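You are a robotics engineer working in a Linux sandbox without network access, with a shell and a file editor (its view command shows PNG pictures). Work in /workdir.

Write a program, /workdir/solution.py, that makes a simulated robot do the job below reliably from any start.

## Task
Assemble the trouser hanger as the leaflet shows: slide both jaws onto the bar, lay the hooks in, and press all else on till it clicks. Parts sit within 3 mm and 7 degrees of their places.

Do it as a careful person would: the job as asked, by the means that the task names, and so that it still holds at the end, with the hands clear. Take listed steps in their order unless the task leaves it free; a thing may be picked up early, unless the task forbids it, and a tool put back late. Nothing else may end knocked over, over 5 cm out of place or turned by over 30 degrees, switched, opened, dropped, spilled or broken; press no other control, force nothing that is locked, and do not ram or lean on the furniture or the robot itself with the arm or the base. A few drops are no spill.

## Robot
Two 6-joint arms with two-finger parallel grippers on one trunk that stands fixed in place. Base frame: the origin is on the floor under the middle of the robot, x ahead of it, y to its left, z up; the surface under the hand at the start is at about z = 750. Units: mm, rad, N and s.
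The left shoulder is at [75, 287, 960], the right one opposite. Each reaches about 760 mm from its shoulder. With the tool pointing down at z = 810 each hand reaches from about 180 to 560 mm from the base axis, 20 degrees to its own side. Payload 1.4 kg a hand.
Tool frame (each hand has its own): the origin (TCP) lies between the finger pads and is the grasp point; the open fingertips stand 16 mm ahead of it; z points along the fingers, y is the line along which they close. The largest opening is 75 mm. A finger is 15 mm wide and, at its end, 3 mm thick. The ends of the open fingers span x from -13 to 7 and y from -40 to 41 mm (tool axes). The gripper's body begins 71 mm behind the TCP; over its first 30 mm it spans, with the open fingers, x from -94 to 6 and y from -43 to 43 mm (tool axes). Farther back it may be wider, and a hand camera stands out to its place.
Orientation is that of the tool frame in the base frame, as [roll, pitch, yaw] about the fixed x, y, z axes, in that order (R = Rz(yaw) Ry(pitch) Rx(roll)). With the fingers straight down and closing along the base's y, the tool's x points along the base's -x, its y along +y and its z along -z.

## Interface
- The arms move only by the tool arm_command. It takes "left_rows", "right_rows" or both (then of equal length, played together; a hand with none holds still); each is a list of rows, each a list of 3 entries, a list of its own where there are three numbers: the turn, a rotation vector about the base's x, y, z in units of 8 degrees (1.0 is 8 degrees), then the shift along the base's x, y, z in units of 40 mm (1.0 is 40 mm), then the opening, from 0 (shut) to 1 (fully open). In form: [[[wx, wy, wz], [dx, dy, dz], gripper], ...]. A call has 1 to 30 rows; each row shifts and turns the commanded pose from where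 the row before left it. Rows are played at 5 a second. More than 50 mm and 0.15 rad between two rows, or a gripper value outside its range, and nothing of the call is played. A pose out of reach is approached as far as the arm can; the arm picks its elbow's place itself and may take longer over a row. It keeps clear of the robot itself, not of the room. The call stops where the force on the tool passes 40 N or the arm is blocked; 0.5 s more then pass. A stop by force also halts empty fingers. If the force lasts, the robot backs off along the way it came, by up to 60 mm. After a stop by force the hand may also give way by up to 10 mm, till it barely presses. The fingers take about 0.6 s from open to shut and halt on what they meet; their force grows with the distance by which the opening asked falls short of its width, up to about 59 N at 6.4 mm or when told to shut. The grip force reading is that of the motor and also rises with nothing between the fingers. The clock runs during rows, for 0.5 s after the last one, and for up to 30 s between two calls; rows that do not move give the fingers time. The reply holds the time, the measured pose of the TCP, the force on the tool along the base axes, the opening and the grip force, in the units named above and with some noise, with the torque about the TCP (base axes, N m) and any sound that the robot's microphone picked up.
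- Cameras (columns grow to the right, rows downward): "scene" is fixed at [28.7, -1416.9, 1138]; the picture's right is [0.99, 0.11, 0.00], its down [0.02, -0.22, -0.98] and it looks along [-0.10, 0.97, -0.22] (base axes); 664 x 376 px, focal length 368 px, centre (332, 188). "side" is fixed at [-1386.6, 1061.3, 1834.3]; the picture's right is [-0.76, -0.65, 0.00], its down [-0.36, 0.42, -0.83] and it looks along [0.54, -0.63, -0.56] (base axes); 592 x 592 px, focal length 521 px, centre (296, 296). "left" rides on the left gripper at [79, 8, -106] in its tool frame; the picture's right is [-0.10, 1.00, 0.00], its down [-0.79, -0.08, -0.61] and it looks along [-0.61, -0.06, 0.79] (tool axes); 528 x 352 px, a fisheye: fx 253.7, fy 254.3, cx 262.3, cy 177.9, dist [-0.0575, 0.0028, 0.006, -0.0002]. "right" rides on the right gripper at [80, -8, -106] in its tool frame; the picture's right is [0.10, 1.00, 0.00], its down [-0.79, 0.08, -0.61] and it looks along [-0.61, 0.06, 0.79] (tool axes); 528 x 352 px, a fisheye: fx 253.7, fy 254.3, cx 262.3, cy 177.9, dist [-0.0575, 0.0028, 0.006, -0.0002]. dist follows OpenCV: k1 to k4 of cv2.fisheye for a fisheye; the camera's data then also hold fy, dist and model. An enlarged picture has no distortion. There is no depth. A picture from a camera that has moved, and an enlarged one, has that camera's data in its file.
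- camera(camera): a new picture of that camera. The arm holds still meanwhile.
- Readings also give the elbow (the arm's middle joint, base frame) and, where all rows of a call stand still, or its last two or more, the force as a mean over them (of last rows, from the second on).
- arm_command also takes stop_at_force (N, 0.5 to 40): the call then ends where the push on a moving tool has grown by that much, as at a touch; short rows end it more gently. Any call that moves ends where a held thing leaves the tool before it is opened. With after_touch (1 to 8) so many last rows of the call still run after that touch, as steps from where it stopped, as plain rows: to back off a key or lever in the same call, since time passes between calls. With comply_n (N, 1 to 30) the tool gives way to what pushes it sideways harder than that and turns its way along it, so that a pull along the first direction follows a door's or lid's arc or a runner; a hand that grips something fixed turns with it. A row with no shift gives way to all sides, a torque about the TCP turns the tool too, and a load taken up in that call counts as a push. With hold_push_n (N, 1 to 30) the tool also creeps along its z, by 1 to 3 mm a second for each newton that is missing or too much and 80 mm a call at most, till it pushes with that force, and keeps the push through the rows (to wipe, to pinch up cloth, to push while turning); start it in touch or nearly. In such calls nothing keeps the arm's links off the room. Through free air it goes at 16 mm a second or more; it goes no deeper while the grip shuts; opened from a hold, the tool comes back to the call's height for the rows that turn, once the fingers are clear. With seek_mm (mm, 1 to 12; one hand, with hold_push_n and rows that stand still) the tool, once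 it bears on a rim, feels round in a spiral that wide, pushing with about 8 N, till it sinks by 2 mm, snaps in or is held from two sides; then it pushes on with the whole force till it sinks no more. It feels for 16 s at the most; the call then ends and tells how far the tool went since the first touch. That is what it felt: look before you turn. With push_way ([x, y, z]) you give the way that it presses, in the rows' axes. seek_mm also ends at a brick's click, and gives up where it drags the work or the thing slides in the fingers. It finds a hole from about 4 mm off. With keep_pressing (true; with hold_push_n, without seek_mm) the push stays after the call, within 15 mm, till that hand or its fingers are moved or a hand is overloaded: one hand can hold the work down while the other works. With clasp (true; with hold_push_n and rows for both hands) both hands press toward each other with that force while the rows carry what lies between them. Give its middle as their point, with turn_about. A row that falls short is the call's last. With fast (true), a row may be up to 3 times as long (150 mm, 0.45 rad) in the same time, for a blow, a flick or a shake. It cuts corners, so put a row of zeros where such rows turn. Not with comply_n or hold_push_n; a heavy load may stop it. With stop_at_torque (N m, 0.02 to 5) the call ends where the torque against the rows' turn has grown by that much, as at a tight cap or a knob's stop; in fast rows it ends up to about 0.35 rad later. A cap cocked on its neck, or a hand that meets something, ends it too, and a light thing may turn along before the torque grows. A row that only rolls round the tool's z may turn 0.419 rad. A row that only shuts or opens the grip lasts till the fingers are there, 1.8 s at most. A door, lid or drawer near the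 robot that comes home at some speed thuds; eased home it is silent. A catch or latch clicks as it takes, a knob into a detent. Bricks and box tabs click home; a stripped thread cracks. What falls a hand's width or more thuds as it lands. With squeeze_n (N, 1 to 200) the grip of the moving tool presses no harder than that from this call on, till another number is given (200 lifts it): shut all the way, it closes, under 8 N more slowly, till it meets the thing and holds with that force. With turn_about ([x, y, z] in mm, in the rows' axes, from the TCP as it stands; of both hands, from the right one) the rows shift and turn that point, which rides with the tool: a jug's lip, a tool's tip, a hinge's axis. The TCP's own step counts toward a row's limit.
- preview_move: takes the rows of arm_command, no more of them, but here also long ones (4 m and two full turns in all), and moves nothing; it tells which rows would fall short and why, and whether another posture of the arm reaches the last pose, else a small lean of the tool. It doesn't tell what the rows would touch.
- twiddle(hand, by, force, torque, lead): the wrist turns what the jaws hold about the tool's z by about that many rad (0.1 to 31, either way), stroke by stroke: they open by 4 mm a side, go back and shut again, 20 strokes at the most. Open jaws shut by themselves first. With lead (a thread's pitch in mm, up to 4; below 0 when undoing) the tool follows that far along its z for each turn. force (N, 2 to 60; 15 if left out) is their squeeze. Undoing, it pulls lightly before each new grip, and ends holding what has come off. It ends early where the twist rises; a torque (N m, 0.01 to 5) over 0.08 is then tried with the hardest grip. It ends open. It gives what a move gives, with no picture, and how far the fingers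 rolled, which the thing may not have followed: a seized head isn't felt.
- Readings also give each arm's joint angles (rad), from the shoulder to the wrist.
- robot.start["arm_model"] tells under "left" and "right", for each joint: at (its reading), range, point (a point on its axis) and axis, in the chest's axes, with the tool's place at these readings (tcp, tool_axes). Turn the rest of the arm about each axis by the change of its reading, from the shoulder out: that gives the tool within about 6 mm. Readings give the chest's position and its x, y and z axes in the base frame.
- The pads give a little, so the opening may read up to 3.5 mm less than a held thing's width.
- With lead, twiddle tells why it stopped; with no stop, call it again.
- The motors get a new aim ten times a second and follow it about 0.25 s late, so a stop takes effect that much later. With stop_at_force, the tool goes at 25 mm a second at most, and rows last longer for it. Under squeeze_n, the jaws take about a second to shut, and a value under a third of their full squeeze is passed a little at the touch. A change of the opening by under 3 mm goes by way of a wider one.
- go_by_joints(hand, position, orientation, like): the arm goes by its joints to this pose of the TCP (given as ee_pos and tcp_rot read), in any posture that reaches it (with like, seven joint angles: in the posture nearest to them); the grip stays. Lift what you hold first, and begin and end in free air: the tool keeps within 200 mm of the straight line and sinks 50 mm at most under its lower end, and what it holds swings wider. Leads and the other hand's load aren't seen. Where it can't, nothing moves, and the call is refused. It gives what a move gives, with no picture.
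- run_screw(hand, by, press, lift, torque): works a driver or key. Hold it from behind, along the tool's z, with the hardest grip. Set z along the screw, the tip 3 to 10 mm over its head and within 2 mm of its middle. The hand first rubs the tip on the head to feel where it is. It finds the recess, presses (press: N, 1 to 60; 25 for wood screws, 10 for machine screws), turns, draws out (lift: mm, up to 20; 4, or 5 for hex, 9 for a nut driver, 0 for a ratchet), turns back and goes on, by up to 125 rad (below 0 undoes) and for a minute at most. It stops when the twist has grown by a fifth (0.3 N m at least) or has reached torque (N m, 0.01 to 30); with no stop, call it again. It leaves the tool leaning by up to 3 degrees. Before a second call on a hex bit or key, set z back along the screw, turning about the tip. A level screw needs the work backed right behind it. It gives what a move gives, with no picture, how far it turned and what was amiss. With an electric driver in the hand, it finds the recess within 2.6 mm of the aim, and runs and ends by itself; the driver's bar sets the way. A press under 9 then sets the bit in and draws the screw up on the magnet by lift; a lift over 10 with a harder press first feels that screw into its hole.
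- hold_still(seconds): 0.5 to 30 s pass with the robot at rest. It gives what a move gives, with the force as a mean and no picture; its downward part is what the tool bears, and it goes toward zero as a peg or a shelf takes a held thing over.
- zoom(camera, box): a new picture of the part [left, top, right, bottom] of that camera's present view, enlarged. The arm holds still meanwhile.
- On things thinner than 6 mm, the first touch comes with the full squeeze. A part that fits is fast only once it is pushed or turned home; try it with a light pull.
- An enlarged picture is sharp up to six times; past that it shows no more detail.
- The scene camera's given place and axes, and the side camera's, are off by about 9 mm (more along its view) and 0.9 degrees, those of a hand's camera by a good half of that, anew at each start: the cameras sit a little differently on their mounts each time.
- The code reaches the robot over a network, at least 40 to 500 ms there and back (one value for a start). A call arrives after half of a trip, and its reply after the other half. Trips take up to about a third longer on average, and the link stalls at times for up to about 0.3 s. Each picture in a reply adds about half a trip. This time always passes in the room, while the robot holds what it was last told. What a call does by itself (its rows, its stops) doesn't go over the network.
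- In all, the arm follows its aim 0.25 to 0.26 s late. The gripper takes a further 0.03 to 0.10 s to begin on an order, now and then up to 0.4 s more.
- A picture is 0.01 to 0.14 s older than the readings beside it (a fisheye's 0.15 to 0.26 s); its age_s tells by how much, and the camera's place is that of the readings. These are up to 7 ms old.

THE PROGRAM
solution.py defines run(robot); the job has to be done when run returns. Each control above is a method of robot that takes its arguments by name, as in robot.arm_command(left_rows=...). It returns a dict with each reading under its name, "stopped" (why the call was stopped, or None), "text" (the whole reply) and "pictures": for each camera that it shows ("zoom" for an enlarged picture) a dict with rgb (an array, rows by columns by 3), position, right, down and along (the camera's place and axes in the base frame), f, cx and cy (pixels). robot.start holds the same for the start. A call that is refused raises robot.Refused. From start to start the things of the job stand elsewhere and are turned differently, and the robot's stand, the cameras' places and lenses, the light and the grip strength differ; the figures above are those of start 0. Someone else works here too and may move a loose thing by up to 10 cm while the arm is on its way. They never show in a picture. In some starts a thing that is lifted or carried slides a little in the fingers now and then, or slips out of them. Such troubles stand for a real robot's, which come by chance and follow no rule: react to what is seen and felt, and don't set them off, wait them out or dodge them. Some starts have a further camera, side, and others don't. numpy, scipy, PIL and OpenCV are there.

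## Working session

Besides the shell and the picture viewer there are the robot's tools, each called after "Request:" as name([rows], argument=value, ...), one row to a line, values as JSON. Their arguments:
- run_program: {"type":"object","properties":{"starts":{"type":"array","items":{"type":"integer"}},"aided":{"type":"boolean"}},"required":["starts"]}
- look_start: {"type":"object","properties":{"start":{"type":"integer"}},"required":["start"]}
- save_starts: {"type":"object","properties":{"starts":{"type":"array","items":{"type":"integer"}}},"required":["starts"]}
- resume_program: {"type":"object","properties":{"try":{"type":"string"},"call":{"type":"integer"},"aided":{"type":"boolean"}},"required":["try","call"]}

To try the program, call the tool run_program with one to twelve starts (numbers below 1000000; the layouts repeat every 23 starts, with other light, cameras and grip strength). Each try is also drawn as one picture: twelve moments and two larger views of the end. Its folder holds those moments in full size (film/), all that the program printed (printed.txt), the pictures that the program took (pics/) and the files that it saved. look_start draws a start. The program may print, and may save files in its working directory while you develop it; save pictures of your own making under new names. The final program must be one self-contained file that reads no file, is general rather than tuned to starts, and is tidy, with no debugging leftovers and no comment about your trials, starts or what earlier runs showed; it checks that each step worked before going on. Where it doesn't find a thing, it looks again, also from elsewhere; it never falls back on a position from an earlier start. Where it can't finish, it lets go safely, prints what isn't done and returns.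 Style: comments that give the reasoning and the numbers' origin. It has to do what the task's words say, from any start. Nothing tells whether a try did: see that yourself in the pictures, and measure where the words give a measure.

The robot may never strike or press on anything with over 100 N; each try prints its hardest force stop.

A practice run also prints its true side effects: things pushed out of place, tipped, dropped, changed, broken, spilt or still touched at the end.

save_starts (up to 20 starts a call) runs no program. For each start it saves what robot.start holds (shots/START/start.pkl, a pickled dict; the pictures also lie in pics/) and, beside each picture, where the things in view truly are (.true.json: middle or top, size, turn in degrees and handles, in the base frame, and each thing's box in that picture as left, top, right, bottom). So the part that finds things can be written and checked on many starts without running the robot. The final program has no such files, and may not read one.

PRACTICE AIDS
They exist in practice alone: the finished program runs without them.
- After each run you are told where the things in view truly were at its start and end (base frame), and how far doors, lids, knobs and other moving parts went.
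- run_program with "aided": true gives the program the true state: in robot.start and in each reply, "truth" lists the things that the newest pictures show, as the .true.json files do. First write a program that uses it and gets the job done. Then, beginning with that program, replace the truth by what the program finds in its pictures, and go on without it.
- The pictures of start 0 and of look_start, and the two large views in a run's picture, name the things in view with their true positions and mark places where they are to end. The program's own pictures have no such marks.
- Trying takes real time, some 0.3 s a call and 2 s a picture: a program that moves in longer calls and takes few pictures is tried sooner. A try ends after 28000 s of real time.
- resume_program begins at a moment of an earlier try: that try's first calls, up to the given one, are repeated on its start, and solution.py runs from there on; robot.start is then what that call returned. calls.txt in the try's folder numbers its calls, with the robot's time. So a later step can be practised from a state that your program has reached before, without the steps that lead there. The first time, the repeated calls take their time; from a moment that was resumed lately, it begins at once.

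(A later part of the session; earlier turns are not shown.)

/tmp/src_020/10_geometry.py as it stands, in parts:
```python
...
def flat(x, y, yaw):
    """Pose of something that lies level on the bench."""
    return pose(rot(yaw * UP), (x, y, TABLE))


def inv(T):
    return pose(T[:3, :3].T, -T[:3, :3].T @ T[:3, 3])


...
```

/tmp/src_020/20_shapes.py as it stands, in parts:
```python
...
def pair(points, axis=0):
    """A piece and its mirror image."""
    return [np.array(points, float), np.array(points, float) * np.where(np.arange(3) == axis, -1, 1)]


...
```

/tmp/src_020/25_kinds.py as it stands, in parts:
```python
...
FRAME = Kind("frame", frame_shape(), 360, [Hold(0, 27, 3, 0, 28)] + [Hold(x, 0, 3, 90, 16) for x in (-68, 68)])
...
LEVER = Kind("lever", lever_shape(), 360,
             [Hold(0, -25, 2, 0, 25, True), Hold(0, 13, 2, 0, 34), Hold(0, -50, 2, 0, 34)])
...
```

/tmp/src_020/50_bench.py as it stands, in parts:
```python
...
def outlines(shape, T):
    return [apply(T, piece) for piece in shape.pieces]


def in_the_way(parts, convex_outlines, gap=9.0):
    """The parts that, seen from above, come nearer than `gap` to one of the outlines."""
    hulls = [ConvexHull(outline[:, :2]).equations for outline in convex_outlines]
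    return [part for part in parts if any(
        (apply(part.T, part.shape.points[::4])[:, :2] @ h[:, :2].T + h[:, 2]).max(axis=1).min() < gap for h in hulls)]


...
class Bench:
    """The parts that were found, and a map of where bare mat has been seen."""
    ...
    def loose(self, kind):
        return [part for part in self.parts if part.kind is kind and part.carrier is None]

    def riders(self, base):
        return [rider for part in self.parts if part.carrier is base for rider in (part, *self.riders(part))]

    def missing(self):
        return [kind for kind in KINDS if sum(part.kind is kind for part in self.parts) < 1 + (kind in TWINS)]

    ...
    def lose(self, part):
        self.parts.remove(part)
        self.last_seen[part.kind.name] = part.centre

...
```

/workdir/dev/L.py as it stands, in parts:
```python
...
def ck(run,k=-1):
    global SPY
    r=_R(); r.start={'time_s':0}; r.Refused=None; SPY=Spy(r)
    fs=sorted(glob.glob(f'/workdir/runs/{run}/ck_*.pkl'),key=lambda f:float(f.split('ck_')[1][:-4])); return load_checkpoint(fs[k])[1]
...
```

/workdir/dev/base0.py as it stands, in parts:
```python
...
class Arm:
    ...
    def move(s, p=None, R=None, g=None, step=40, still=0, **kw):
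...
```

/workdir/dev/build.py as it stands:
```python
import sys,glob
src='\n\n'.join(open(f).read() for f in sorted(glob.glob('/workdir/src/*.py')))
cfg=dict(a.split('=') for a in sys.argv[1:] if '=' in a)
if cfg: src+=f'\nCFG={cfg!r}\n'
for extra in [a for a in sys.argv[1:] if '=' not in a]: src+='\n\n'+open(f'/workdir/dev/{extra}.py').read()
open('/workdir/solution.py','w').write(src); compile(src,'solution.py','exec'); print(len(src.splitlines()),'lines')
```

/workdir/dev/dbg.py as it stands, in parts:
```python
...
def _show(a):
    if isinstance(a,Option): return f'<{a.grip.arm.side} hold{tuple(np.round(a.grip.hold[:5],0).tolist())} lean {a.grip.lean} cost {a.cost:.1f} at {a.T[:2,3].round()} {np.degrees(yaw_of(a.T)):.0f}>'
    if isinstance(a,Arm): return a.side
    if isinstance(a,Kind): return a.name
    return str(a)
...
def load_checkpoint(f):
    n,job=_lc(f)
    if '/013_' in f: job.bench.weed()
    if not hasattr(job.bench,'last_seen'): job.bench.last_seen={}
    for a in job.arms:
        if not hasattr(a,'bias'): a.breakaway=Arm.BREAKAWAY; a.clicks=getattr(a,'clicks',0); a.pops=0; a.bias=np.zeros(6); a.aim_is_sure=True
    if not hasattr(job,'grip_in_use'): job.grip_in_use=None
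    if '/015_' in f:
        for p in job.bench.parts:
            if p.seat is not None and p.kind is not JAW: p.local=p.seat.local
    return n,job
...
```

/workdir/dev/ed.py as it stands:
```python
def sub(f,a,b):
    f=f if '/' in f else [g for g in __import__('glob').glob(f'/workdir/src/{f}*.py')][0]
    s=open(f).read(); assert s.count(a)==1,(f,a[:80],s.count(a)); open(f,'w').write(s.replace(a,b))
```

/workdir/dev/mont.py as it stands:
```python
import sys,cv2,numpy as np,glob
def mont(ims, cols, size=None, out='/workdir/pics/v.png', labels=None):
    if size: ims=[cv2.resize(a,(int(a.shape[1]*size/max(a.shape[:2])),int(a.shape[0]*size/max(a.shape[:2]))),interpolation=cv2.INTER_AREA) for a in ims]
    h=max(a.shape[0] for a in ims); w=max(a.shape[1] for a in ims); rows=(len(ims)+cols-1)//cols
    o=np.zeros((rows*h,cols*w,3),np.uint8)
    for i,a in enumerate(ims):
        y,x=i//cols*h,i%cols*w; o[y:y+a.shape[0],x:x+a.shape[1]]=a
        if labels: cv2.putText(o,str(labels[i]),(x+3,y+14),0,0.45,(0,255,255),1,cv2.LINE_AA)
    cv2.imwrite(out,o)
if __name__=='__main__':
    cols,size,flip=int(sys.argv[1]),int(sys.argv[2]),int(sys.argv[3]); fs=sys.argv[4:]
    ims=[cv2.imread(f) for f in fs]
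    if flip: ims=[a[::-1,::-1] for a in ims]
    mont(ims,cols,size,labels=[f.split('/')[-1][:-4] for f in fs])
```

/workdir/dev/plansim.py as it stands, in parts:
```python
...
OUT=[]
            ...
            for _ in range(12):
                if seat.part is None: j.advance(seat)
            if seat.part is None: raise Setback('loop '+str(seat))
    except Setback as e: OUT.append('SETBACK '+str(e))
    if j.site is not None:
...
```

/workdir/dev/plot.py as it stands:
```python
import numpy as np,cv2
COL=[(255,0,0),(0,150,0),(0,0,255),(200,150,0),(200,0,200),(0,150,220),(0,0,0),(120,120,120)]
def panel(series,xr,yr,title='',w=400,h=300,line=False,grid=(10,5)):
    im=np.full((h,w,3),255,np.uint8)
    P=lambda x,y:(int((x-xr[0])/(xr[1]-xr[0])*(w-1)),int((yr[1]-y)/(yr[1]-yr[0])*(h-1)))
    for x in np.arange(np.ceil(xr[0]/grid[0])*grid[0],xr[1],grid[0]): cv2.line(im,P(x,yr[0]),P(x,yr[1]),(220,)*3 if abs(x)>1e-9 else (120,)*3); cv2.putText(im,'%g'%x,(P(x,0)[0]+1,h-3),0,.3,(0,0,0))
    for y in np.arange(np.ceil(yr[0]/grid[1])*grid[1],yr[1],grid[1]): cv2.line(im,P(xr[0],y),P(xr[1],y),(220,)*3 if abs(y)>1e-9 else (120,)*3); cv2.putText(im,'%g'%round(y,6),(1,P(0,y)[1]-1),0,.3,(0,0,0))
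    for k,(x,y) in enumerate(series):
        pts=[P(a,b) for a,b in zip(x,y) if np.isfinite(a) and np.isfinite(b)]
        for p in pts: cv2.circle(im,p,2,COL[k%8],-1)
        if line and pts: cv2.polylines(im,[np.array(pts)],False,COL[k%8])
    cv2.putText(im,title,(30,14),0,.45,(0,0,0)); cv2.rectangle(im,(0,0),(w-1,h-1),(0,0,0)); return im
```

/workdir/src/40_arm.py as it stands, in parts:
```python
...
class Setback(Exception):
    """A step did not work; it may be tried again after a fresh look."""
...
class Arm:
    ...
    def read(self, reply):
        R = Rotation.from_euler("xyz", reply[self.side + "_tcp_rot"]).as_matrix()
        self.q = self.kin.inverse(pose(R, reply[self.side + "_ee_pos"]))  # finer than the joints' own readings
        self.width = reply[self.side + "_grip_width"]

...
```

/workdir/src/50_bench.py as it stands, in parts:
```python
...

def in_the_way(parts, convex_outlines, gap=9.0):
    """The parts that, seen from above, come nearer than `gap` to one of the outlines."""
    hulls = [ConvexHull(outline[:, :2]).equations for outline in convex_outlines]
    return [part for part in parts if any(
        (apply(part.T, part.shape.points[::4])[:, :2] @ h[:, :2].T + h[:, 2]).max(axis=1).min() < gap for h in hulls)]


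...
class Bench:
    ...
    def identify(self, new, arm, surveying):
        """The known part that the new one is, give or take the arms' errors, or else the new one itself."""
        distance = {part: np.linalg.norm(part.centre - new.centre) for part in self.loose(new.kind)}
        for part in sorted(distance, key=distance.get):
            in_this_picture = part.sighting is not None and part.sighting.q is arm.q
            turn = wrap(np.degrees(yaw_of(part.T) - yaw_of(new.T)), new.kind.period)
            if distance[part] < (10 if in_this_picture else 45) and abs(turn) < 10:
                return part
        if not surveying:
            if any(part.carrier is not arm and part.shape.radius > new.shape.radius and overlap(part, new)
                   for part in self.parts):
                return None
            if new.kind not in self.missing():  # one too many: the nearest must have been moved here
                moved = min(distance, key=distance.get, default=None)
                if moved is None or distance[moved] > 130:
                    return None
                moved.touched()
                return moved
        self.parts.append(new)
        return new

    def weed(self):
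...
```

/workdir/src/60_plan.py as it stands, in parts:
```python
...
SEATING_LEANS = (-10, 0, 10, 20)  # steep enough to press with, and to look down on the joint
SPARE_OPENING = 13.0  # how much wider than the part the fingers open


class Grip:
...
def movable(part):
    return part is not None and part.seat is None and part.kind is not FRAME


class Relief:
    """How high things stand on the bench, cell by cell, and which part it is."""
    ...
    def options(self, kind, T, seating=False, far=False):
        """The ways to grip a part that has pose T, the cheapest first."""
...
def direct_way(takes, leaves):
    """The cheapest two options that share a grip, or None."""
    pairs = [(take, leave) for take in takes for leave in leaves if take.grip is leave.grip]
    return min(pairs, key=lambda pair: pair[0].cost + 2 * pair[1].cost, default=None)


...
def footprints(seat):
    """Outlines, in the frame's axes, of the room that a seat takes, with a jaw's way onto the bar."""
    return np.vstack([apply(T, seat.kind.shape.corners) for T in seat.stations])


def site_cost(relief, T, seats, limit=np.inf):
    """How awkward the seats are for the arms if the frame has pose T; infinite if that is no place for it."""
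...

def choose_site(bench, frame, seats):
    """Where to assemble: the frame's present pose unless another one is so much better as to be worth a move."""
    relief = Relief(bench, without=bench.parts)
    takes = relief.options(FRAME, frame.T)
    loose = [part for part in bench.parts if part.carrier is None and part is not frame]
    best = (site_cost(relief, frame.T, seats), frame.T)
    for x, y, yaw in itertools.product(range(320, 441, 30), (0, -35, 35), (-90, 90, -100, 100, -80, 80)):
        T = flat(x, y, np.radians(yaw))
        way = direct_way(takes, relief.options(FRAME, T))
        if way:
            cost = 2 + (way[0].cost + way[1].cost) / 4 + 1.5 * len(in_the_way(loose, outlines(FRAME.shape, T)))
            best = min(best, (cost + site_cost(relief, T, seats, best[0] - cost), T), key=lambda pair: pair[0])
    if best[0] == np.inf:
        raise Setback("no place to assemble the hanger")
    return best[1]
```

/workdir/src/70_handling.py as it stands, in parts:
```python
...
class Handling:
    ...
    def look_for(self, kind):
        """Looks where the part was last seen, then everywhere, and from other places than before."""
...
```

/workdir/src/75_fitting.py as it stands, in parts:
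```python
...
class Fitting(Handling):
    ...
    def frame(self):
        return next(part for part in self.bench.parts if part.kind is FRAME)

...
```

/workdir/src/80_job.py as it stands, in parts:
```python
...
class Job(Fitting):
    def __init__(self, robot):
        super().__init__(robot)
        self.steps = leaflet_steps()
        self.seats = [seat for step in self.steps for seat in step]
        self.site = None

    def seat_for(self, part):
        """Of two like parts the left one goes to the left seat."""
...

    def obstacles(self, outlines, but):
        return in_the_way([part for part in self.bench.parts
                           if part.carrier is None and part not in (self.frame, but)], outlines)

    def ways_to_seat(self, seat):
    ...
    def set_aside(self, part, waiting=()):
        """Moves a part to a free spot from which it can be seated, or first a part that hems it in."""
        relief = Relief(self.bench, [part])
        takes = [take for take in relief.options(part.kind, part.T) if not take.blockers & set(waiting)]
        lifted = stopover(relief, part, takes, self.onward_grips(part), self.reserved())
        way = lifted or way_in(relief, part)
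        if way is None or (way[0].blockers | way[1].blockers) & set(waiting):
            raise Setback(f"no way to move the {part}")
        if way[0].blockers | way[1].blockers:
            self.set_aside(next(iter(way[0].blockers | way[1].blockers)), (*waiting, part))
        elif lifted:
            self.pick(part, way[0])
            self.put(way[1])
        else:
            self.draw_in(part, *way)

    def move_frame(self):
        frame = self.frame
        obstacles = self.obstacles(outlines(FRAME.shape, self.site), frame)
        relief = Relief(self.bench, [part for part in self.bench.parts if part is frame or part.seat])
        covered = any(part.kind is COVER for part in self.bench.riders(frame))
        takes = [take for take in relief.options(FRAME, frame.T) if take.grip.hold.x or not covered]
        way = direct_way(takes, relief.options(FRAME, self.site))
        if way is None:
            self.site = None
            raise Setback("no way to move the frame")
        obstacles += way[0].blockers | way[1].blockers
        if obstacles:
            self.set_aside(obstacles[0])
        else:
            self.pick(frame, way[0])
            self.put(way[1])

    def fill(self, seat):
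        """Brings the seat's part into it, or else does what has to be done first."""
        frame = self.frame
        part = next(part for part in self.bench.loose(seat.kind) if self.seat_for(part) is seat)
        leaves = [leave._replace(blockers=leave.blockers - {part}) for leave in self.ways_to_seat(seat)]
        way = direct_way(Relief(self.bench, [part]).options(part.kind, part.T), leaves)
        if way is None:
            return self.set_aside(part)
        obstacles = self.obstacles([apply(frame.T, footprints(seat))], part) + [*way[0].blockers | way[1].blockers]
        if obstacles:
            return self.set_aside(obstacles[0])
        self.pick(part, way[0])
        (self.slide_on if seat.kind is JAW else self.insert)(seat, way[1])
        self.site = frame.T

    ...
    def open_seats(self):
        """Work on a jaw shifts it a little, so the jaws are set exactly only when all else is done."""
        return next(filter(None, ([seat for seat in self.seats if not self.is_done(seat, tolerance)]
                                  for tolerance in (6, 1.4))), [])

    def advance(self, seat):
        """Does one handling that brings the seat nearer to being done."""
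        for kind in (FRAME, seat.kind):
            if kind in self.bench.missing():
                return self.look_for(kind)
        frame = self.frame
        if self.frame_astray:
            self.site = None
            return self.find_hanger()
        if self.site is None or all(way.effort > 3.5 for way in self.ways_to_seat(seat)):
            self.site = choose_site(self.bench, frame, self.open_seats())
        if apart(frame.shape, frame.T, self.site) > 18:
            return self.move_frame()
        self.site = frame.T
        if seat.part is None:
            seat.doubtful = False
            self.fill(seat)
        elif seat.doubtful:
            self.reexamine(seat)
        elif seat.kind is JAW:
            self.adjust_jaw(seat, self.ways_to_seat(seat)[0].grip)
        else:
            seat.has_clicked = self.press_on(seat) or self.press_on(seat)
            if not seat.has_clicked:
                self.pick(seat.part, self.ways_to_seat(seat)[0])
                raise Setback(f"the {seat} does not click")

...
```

View /workdir/pics/v.png

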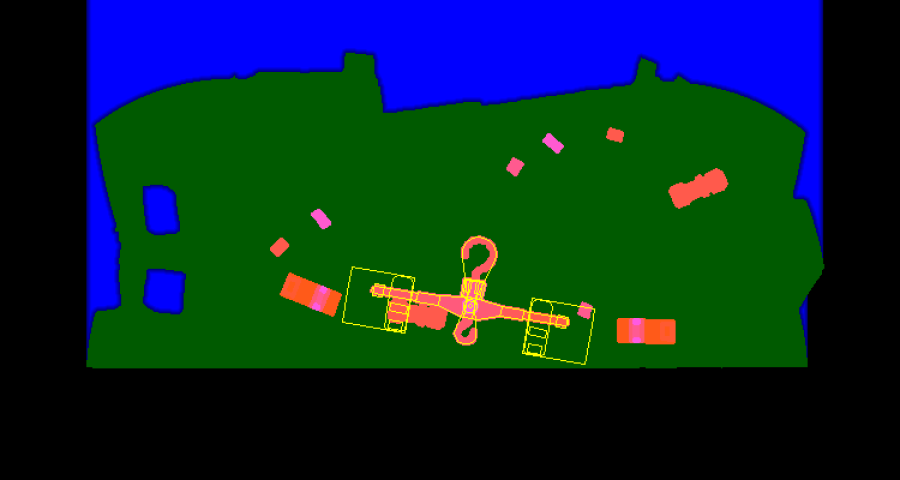

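```bash
cd /workdir; cat > /tmp/e.py <<'E'
exec(open('/workdir/dev/ed.py').read())
s=open('/workdir/src/60_plan.py').read()
s=s[:s.index('def choose_site(')]+'''def hanger_outlines(bench, frame, T):
    """The outlines of the frame and all that is on it, if the frame has pose T."""
    return [outline for part in (frame, *bench.riders(frame))
            for outline in outlines(part.shape, T @ inv(frame.T) @ part.T)]


def choose_site(bench, frame, seats, keep_off):
    """Where to assemble: the frame's present pose unless another one is so much better as to be worth a move.
    The parts `keep_off` cannot be gripped while the hanger lies near them."""
    relief = Relief(bench, without=bench.parts)
    takes = relief.options(FRAME, frame.T)

    def crowding(T):
        near = in_the_way([*filter(movable, bench.parts), *keep_off], hanger_outlines(bench, frame, T), FINGER_ROOM)
        return sum(50 if part in keep_off else 1.5 for part in near)

    best = (site_cost(relief, frame.T, seats) + crowding(frame.T), frame.T)
    for x, y, yaw in itertools.product(range(320, 441, 30), (0, -35, 35), (-90, 90, -100, 100, -80, 80)):
        T = flat(x, y, np.radians(yaw))
        way = direct_way(takes, relief.options(FRAME, T))
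        if way:
            cost = 2 + (way[0].cost + way[1].cost) / 4 + crowding(T)
            best = min(best, (cost + site_cost(relief, T, seats, best[0] - cost), T), key=lambda pair: pair[0])
    if best[0] == np.inf:
        raise Setback("no place to assemble the hanger")
    return best[1]
'''
open('/workdir/src/60_plan.py','w').write(s)
sub('60','''SPARE_OPENING = 13.0  # how much wider than the part the fingers open
''','''SPARE_OPENING = 13.0  # how much wider than the part the fingers open
FINGER_ROOM = 20.0  # the gap between two things that lets an open finger in with ease
''')
sub('80','''        self.site = None

    def seat_for''','''        self.site = None  # the frame's pose for the work
        self.hemmed_in = []

    def seat_for''')
sub('80','''    def obstacles(self, outlines, but):
        return in_the_way([part for part in self.bench.parts
                           if part.carrier is None and part not in (self.frame, but)], outlines)
''','''    def obstacles(self, outlines, gap, but=None):
        return in_the_way([part for part in self.bench.parts if movable(part) and part is not but], outlines, gap)
''')
sub('80','self.obstacles(outlines(FRAME.shape, self.site), frame)','self.obstacles(hanger_outlines(self.bench, frame, self.site), FINGER_ROOM)')
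sub('80','footprints(seat))], part)','footprints(seat))], 14, part)')
sub('80','''            raise Setback(f"no way to move the {part}")''','''            self.hemmed_in, self.site = [part], None
            self.bench.lose(part)  # so that it, and the mat around it, get a new look
            raise Setback(f"no way to move the {part}")''')
sub('80','self.open_seats())\n        if apart','self.open_seats(), self.hemmed_in)\n        if apart')
sub('80','''        for kind in (FRAME, seat.kind):
            if kind in self.bench.missing():
                return self.look_for(kind)
''','''        for kind in self.bench.missing():
            if kind in (FRAME, seat.kind) or kind.name in self.bench.last_seen:
                return self.look_for(kind)
''')
sub('50','''        self.parts.append(new)
        return new''','''        self.parts.append(new)
        self.last_seen.pop(new.kind.name, None)
        return new''')
sub('50','def in_the_way(parts, convex_outlines, gap=9.0)','def in_the_way(parts, convex_outlines, gap)')
sub('/workdir/dev/plansim.py',"                if seat.part is None: j.advance(seat)","""                try:
                    if seat.part is None: j.advance(seat)
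                except Setback as e: OUT.append('SB '+str(e))""")
sub('/workdir/dev/plansim.py',"ims=[]","ims=[]; Bench.lose=lambda s,p:None")
E
python3 /tmp/e.py; python3 dev/names.py | head -1; OMP_NUM_THREADS=1 python3 dev/plansim.py 020_start1 013_start1 013_start9 | sed 's/[LR]:[a-z ]*@-\?[0-9]*! //g'; python3 dev/build.py dbg max=1500
```

```text
undefined set()
020_start1 15 13 30s SB no way to move the lever SB no way to move the lever SB no way to move the lever SB no way to move the lever SB no way to move the lever SB no way to move the lever SB no way to move the lever SB no way to move the lever SB no way to move the lever SB no way to move the lever SB no way to move the lever SB no way to move the lever SETBACK loop jaw on the left
2367 lines
Traceback (most recent call last):
  File "/workdir/dev/plansim.py", line 18, in <module>
    if seat.part is None: j.advance(seat)
                          ~~~~~~~~~^^^^^^
  File "/workdir/src/80_job.py", line 151, in advance
    self.site = choose_site(self.bench, frame, self.open_seats(), self.hemmed_in)
                                                                  ^^^^^^^^^^^^^^
AttributeError: 'Job' object has no attribute 'hemmed_in'
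```

```bash
cd /workdir; sed -i "s/    if not hasattr(job,'grip_in_use'): job.grip_in_use=None/    if not hasattr(job,'grip_in_use'): job.grip_in_use=None; job.hemmed_in=[]/" dev/dbg.py; cat > /tmp/a.py <<'E'
exec(open('/workdir/dev/L.py').read())
j=ck('020_start1'); [setattr(s,'has_clicked',s.part is not None) for s in j.seats]; b=j.bench; fr=j.frame; lv=b.loose(LEVER)[0]
r=Relief(b,b.parts); takes=r.options(FRAME,fr.T); print([_show(t) for t in takes[:6]])
for x in range(320,471,30):
    print(x,[(round(float(site_cost(r,flat(x,y,np.radians(yaw)),j.open_seats())),1),len(in_the_way([lv],hanger_outlines(b,fr,flat(x,y,np.radians(yaw))),20))) for y in (0,-35) for yaw in (-90,90)])
print(choose_site(b,fr,j.open_seats(),[lv])[:2,3])
E
OMP_NUM_THREADS=1 python3 /tmp/a.py
```

```text
['<right hold(68, 0, 3, 90, 16) lean 0 cost 1.0 at [392. -34.] -100>', '<left hold(-68, 0, 3, 90, 16) lean 0 cost 1.0 at [392. -34.] -100>', '<right hold(0, 27, 3, 0, 28) lean 0 cost 1.1 at [392. -34.] -100>', '<right hold(68, 0, 3, 90, 16) lean -10 cost 1.1 at [392. -34.] -100>', '<right hold(68, 0, 3, 90, 16) lean 10 cost 1.3 at [392. -34.] -100>', '<right hold(0, 27, 3, 0, 28) lean 10 cost 1.4 at [392. -34.] -100>']
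320 [(inf, 1), (inf, 1), (inf, 1), (inf, 1)]
350 [(inf, 1), (6.3, 1), (inf, 1), (6.4, 1)]
380 [(6.2, 1), (6.8, 1), (6.3, 1), (7.0, 1)]
410 [(6.7, 1), (8.6, 1), (6.8, 1), (8.5, 1)]
440 [(7.4, 1), (11.9, 1), (7.7, 1), (11.8, 1)]
470 [(9.6, 1), (17.5, 1), (10.5, 0), (17.9, 1)]
[380.   0.]
```

```bash
cd /workdir; cat > /tmp/e.py <<'E'
exec(open('/workdir/dev/ed.py').read())
sub('60','''        near = in_the_way([*filter(movable, bench.parts), *keep_off], hanger_outlines(bench, frame, T), FINGER_ROOM)
        return sum(50 if part in keep_off else 1.5 for part in near)
''','''        hanger = hanger_outlines(bench, frame, T)
        return (1.5 * len(in_the_way(filter(movable, bench.parts), hanger, FINGER_ROOM))
                + 50 * len(in_the_way(keep_off, hanger, 13)))
''')
sub('60','range(320, 441, 30), (0, -35, 35),','range(350, 471, 30), (0, -35, 35, -70, 70),')
sub('60','''        way = direct_way(takes, relief.options(FRAME, T))
        if way:
            cost = 2 + (way[0].cost + way[1].cost) / 4 + crowding(T)
            best = min(best, (cost + site_cost(relief, T, seats, best[0] - cost), T), key=lambda pair: pair[0])
''','''        cost = 2 + site_cost(relief, T, seats, best[0] - 2)
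        way = cost < best[0] and direct_way(takes, relief.options(FRAME, T))
        if way:
            best = min(best, (cost + (way[0].cost + way[1].cost) / 4 + crowding(T), T), key=lambda pair: pair[0])
''')
E
python3 /tmp/e.py; OMP_NUM_THREADS=1 python3 dev/plansim.py 020_start1 013_start1 013_start9 | sed 's/[LR]:[a-z ]*@-\?[0-9]*! //g'; python3 dev/build.py dbg max=1500
```

```text
2368 lines
Traceback (most recent call last):
  File "/workdir/dev/plansim.py", line 18, in <module>
    if seat.part is None: j.advance(seat)
                          ~~~~~~~~~^^^^^^
  File "/workdir/src/80_job.py", line 157, in advance
    self.fill(seat)
    ~~~~~~~~~^^^^^^
  File "/workdir/src/80_job.py", line 82, in fill
    return self.set_aside(part)
           ~~~~~~~~~~~~~~^^^^^^
  File "<string>", line 46, in g
  File "/workdir/src/80_job.py", line 45, in set_aside
    way = lifted or way_in(relief, part)
                    ~~~~~~^^^^^^^^^^^^^^
  File "/workdir/src/60_plan.py", line 183, in way_in
    swept = in_the_way(relief.parts, [np.vstack([apply(T, part.shape.corners) for T in poses])])
TypeError: in_the_way() missing 1 required positional argument: 'gap'
```

```bash
cd /workdir; sed -i 's/for T in poses\])\])$/for T in poses])], 9)/' src/60_plan.py; grep -n "in_the_way(" src/*.py | cut -c1-150; OMP_NUM_THREADS=1 python3 dev/plansim.py 020_start1 013_start1 013_start9 | sed 's/[LR]:[a-z ]*@-\?[0-9]*! //g'; python3 dev/build.py dbg max=1500
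```

```text
src/50_bench.py:24:def in_the_way(parts, convex_outlines, gap):
src/50_bench.py:33:        in_the_way([one], outlines(other.shape, other.T), -1.5) for one, other in ((a, b), (b, a)))
src/60_plan.py:183:            swept = in_the_way(relief.parts, [np.vstack([apply(T, part.shape.corners) for T in poses])], 9)
src/60_plan.py:232:        return (1.5 * len(in_the_way(filter(movable, bench.parts), hanger, FINGER_ROOM))
src/60_plan.py:233:                + 50 * len(in_the_way(keep_off, hanger, 13)))
src/80_job.py:29:        return in_the_way([part for part in self.bench.parts if movable(part) and part is not but], outlines, gap)
020_start1 15 18 6s SB no way to move the lever R:frame@0>(440,-70,-90) L:lever@0>(325,59,180) R:end stop@0>(350,-150,150) R:pad@40>(500,-300,-150) R:end stop@40>(425,175,-120) DRAG r:spring@40/9 R:spring@28>(525,-225,180) R:spring@0!
013_start1 15 26 5s L:jaw@0>(391,325,-90) R:jaw@0>(350,-309,0) L:lever@0>(483,186,-150) R:frame@0>(380,70,-90) L:large hook@-10>(435,375,-90) DRAG l:neck cover@50/18 L:neck cover@40>(525,350,180) R:pad@40>(450,-150,-120) R:end stop@40>(325,125,-90) R:lever@20>(458,-186,-30) DRAG r:spring@40/9 R:spring@28>(475,-125,-150) R:spring@0!
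013_start9 15 20 5s R:small hook@35>(436,1,150) R:spring@0>(400,-125,0) L:neck cover@-10>(275,25,180) L:jaw@0>(308,214,-30) L:pad@-20>(400,200,180) L:lever@0>(325,316,0) R:spring@0!
2368 lines
```

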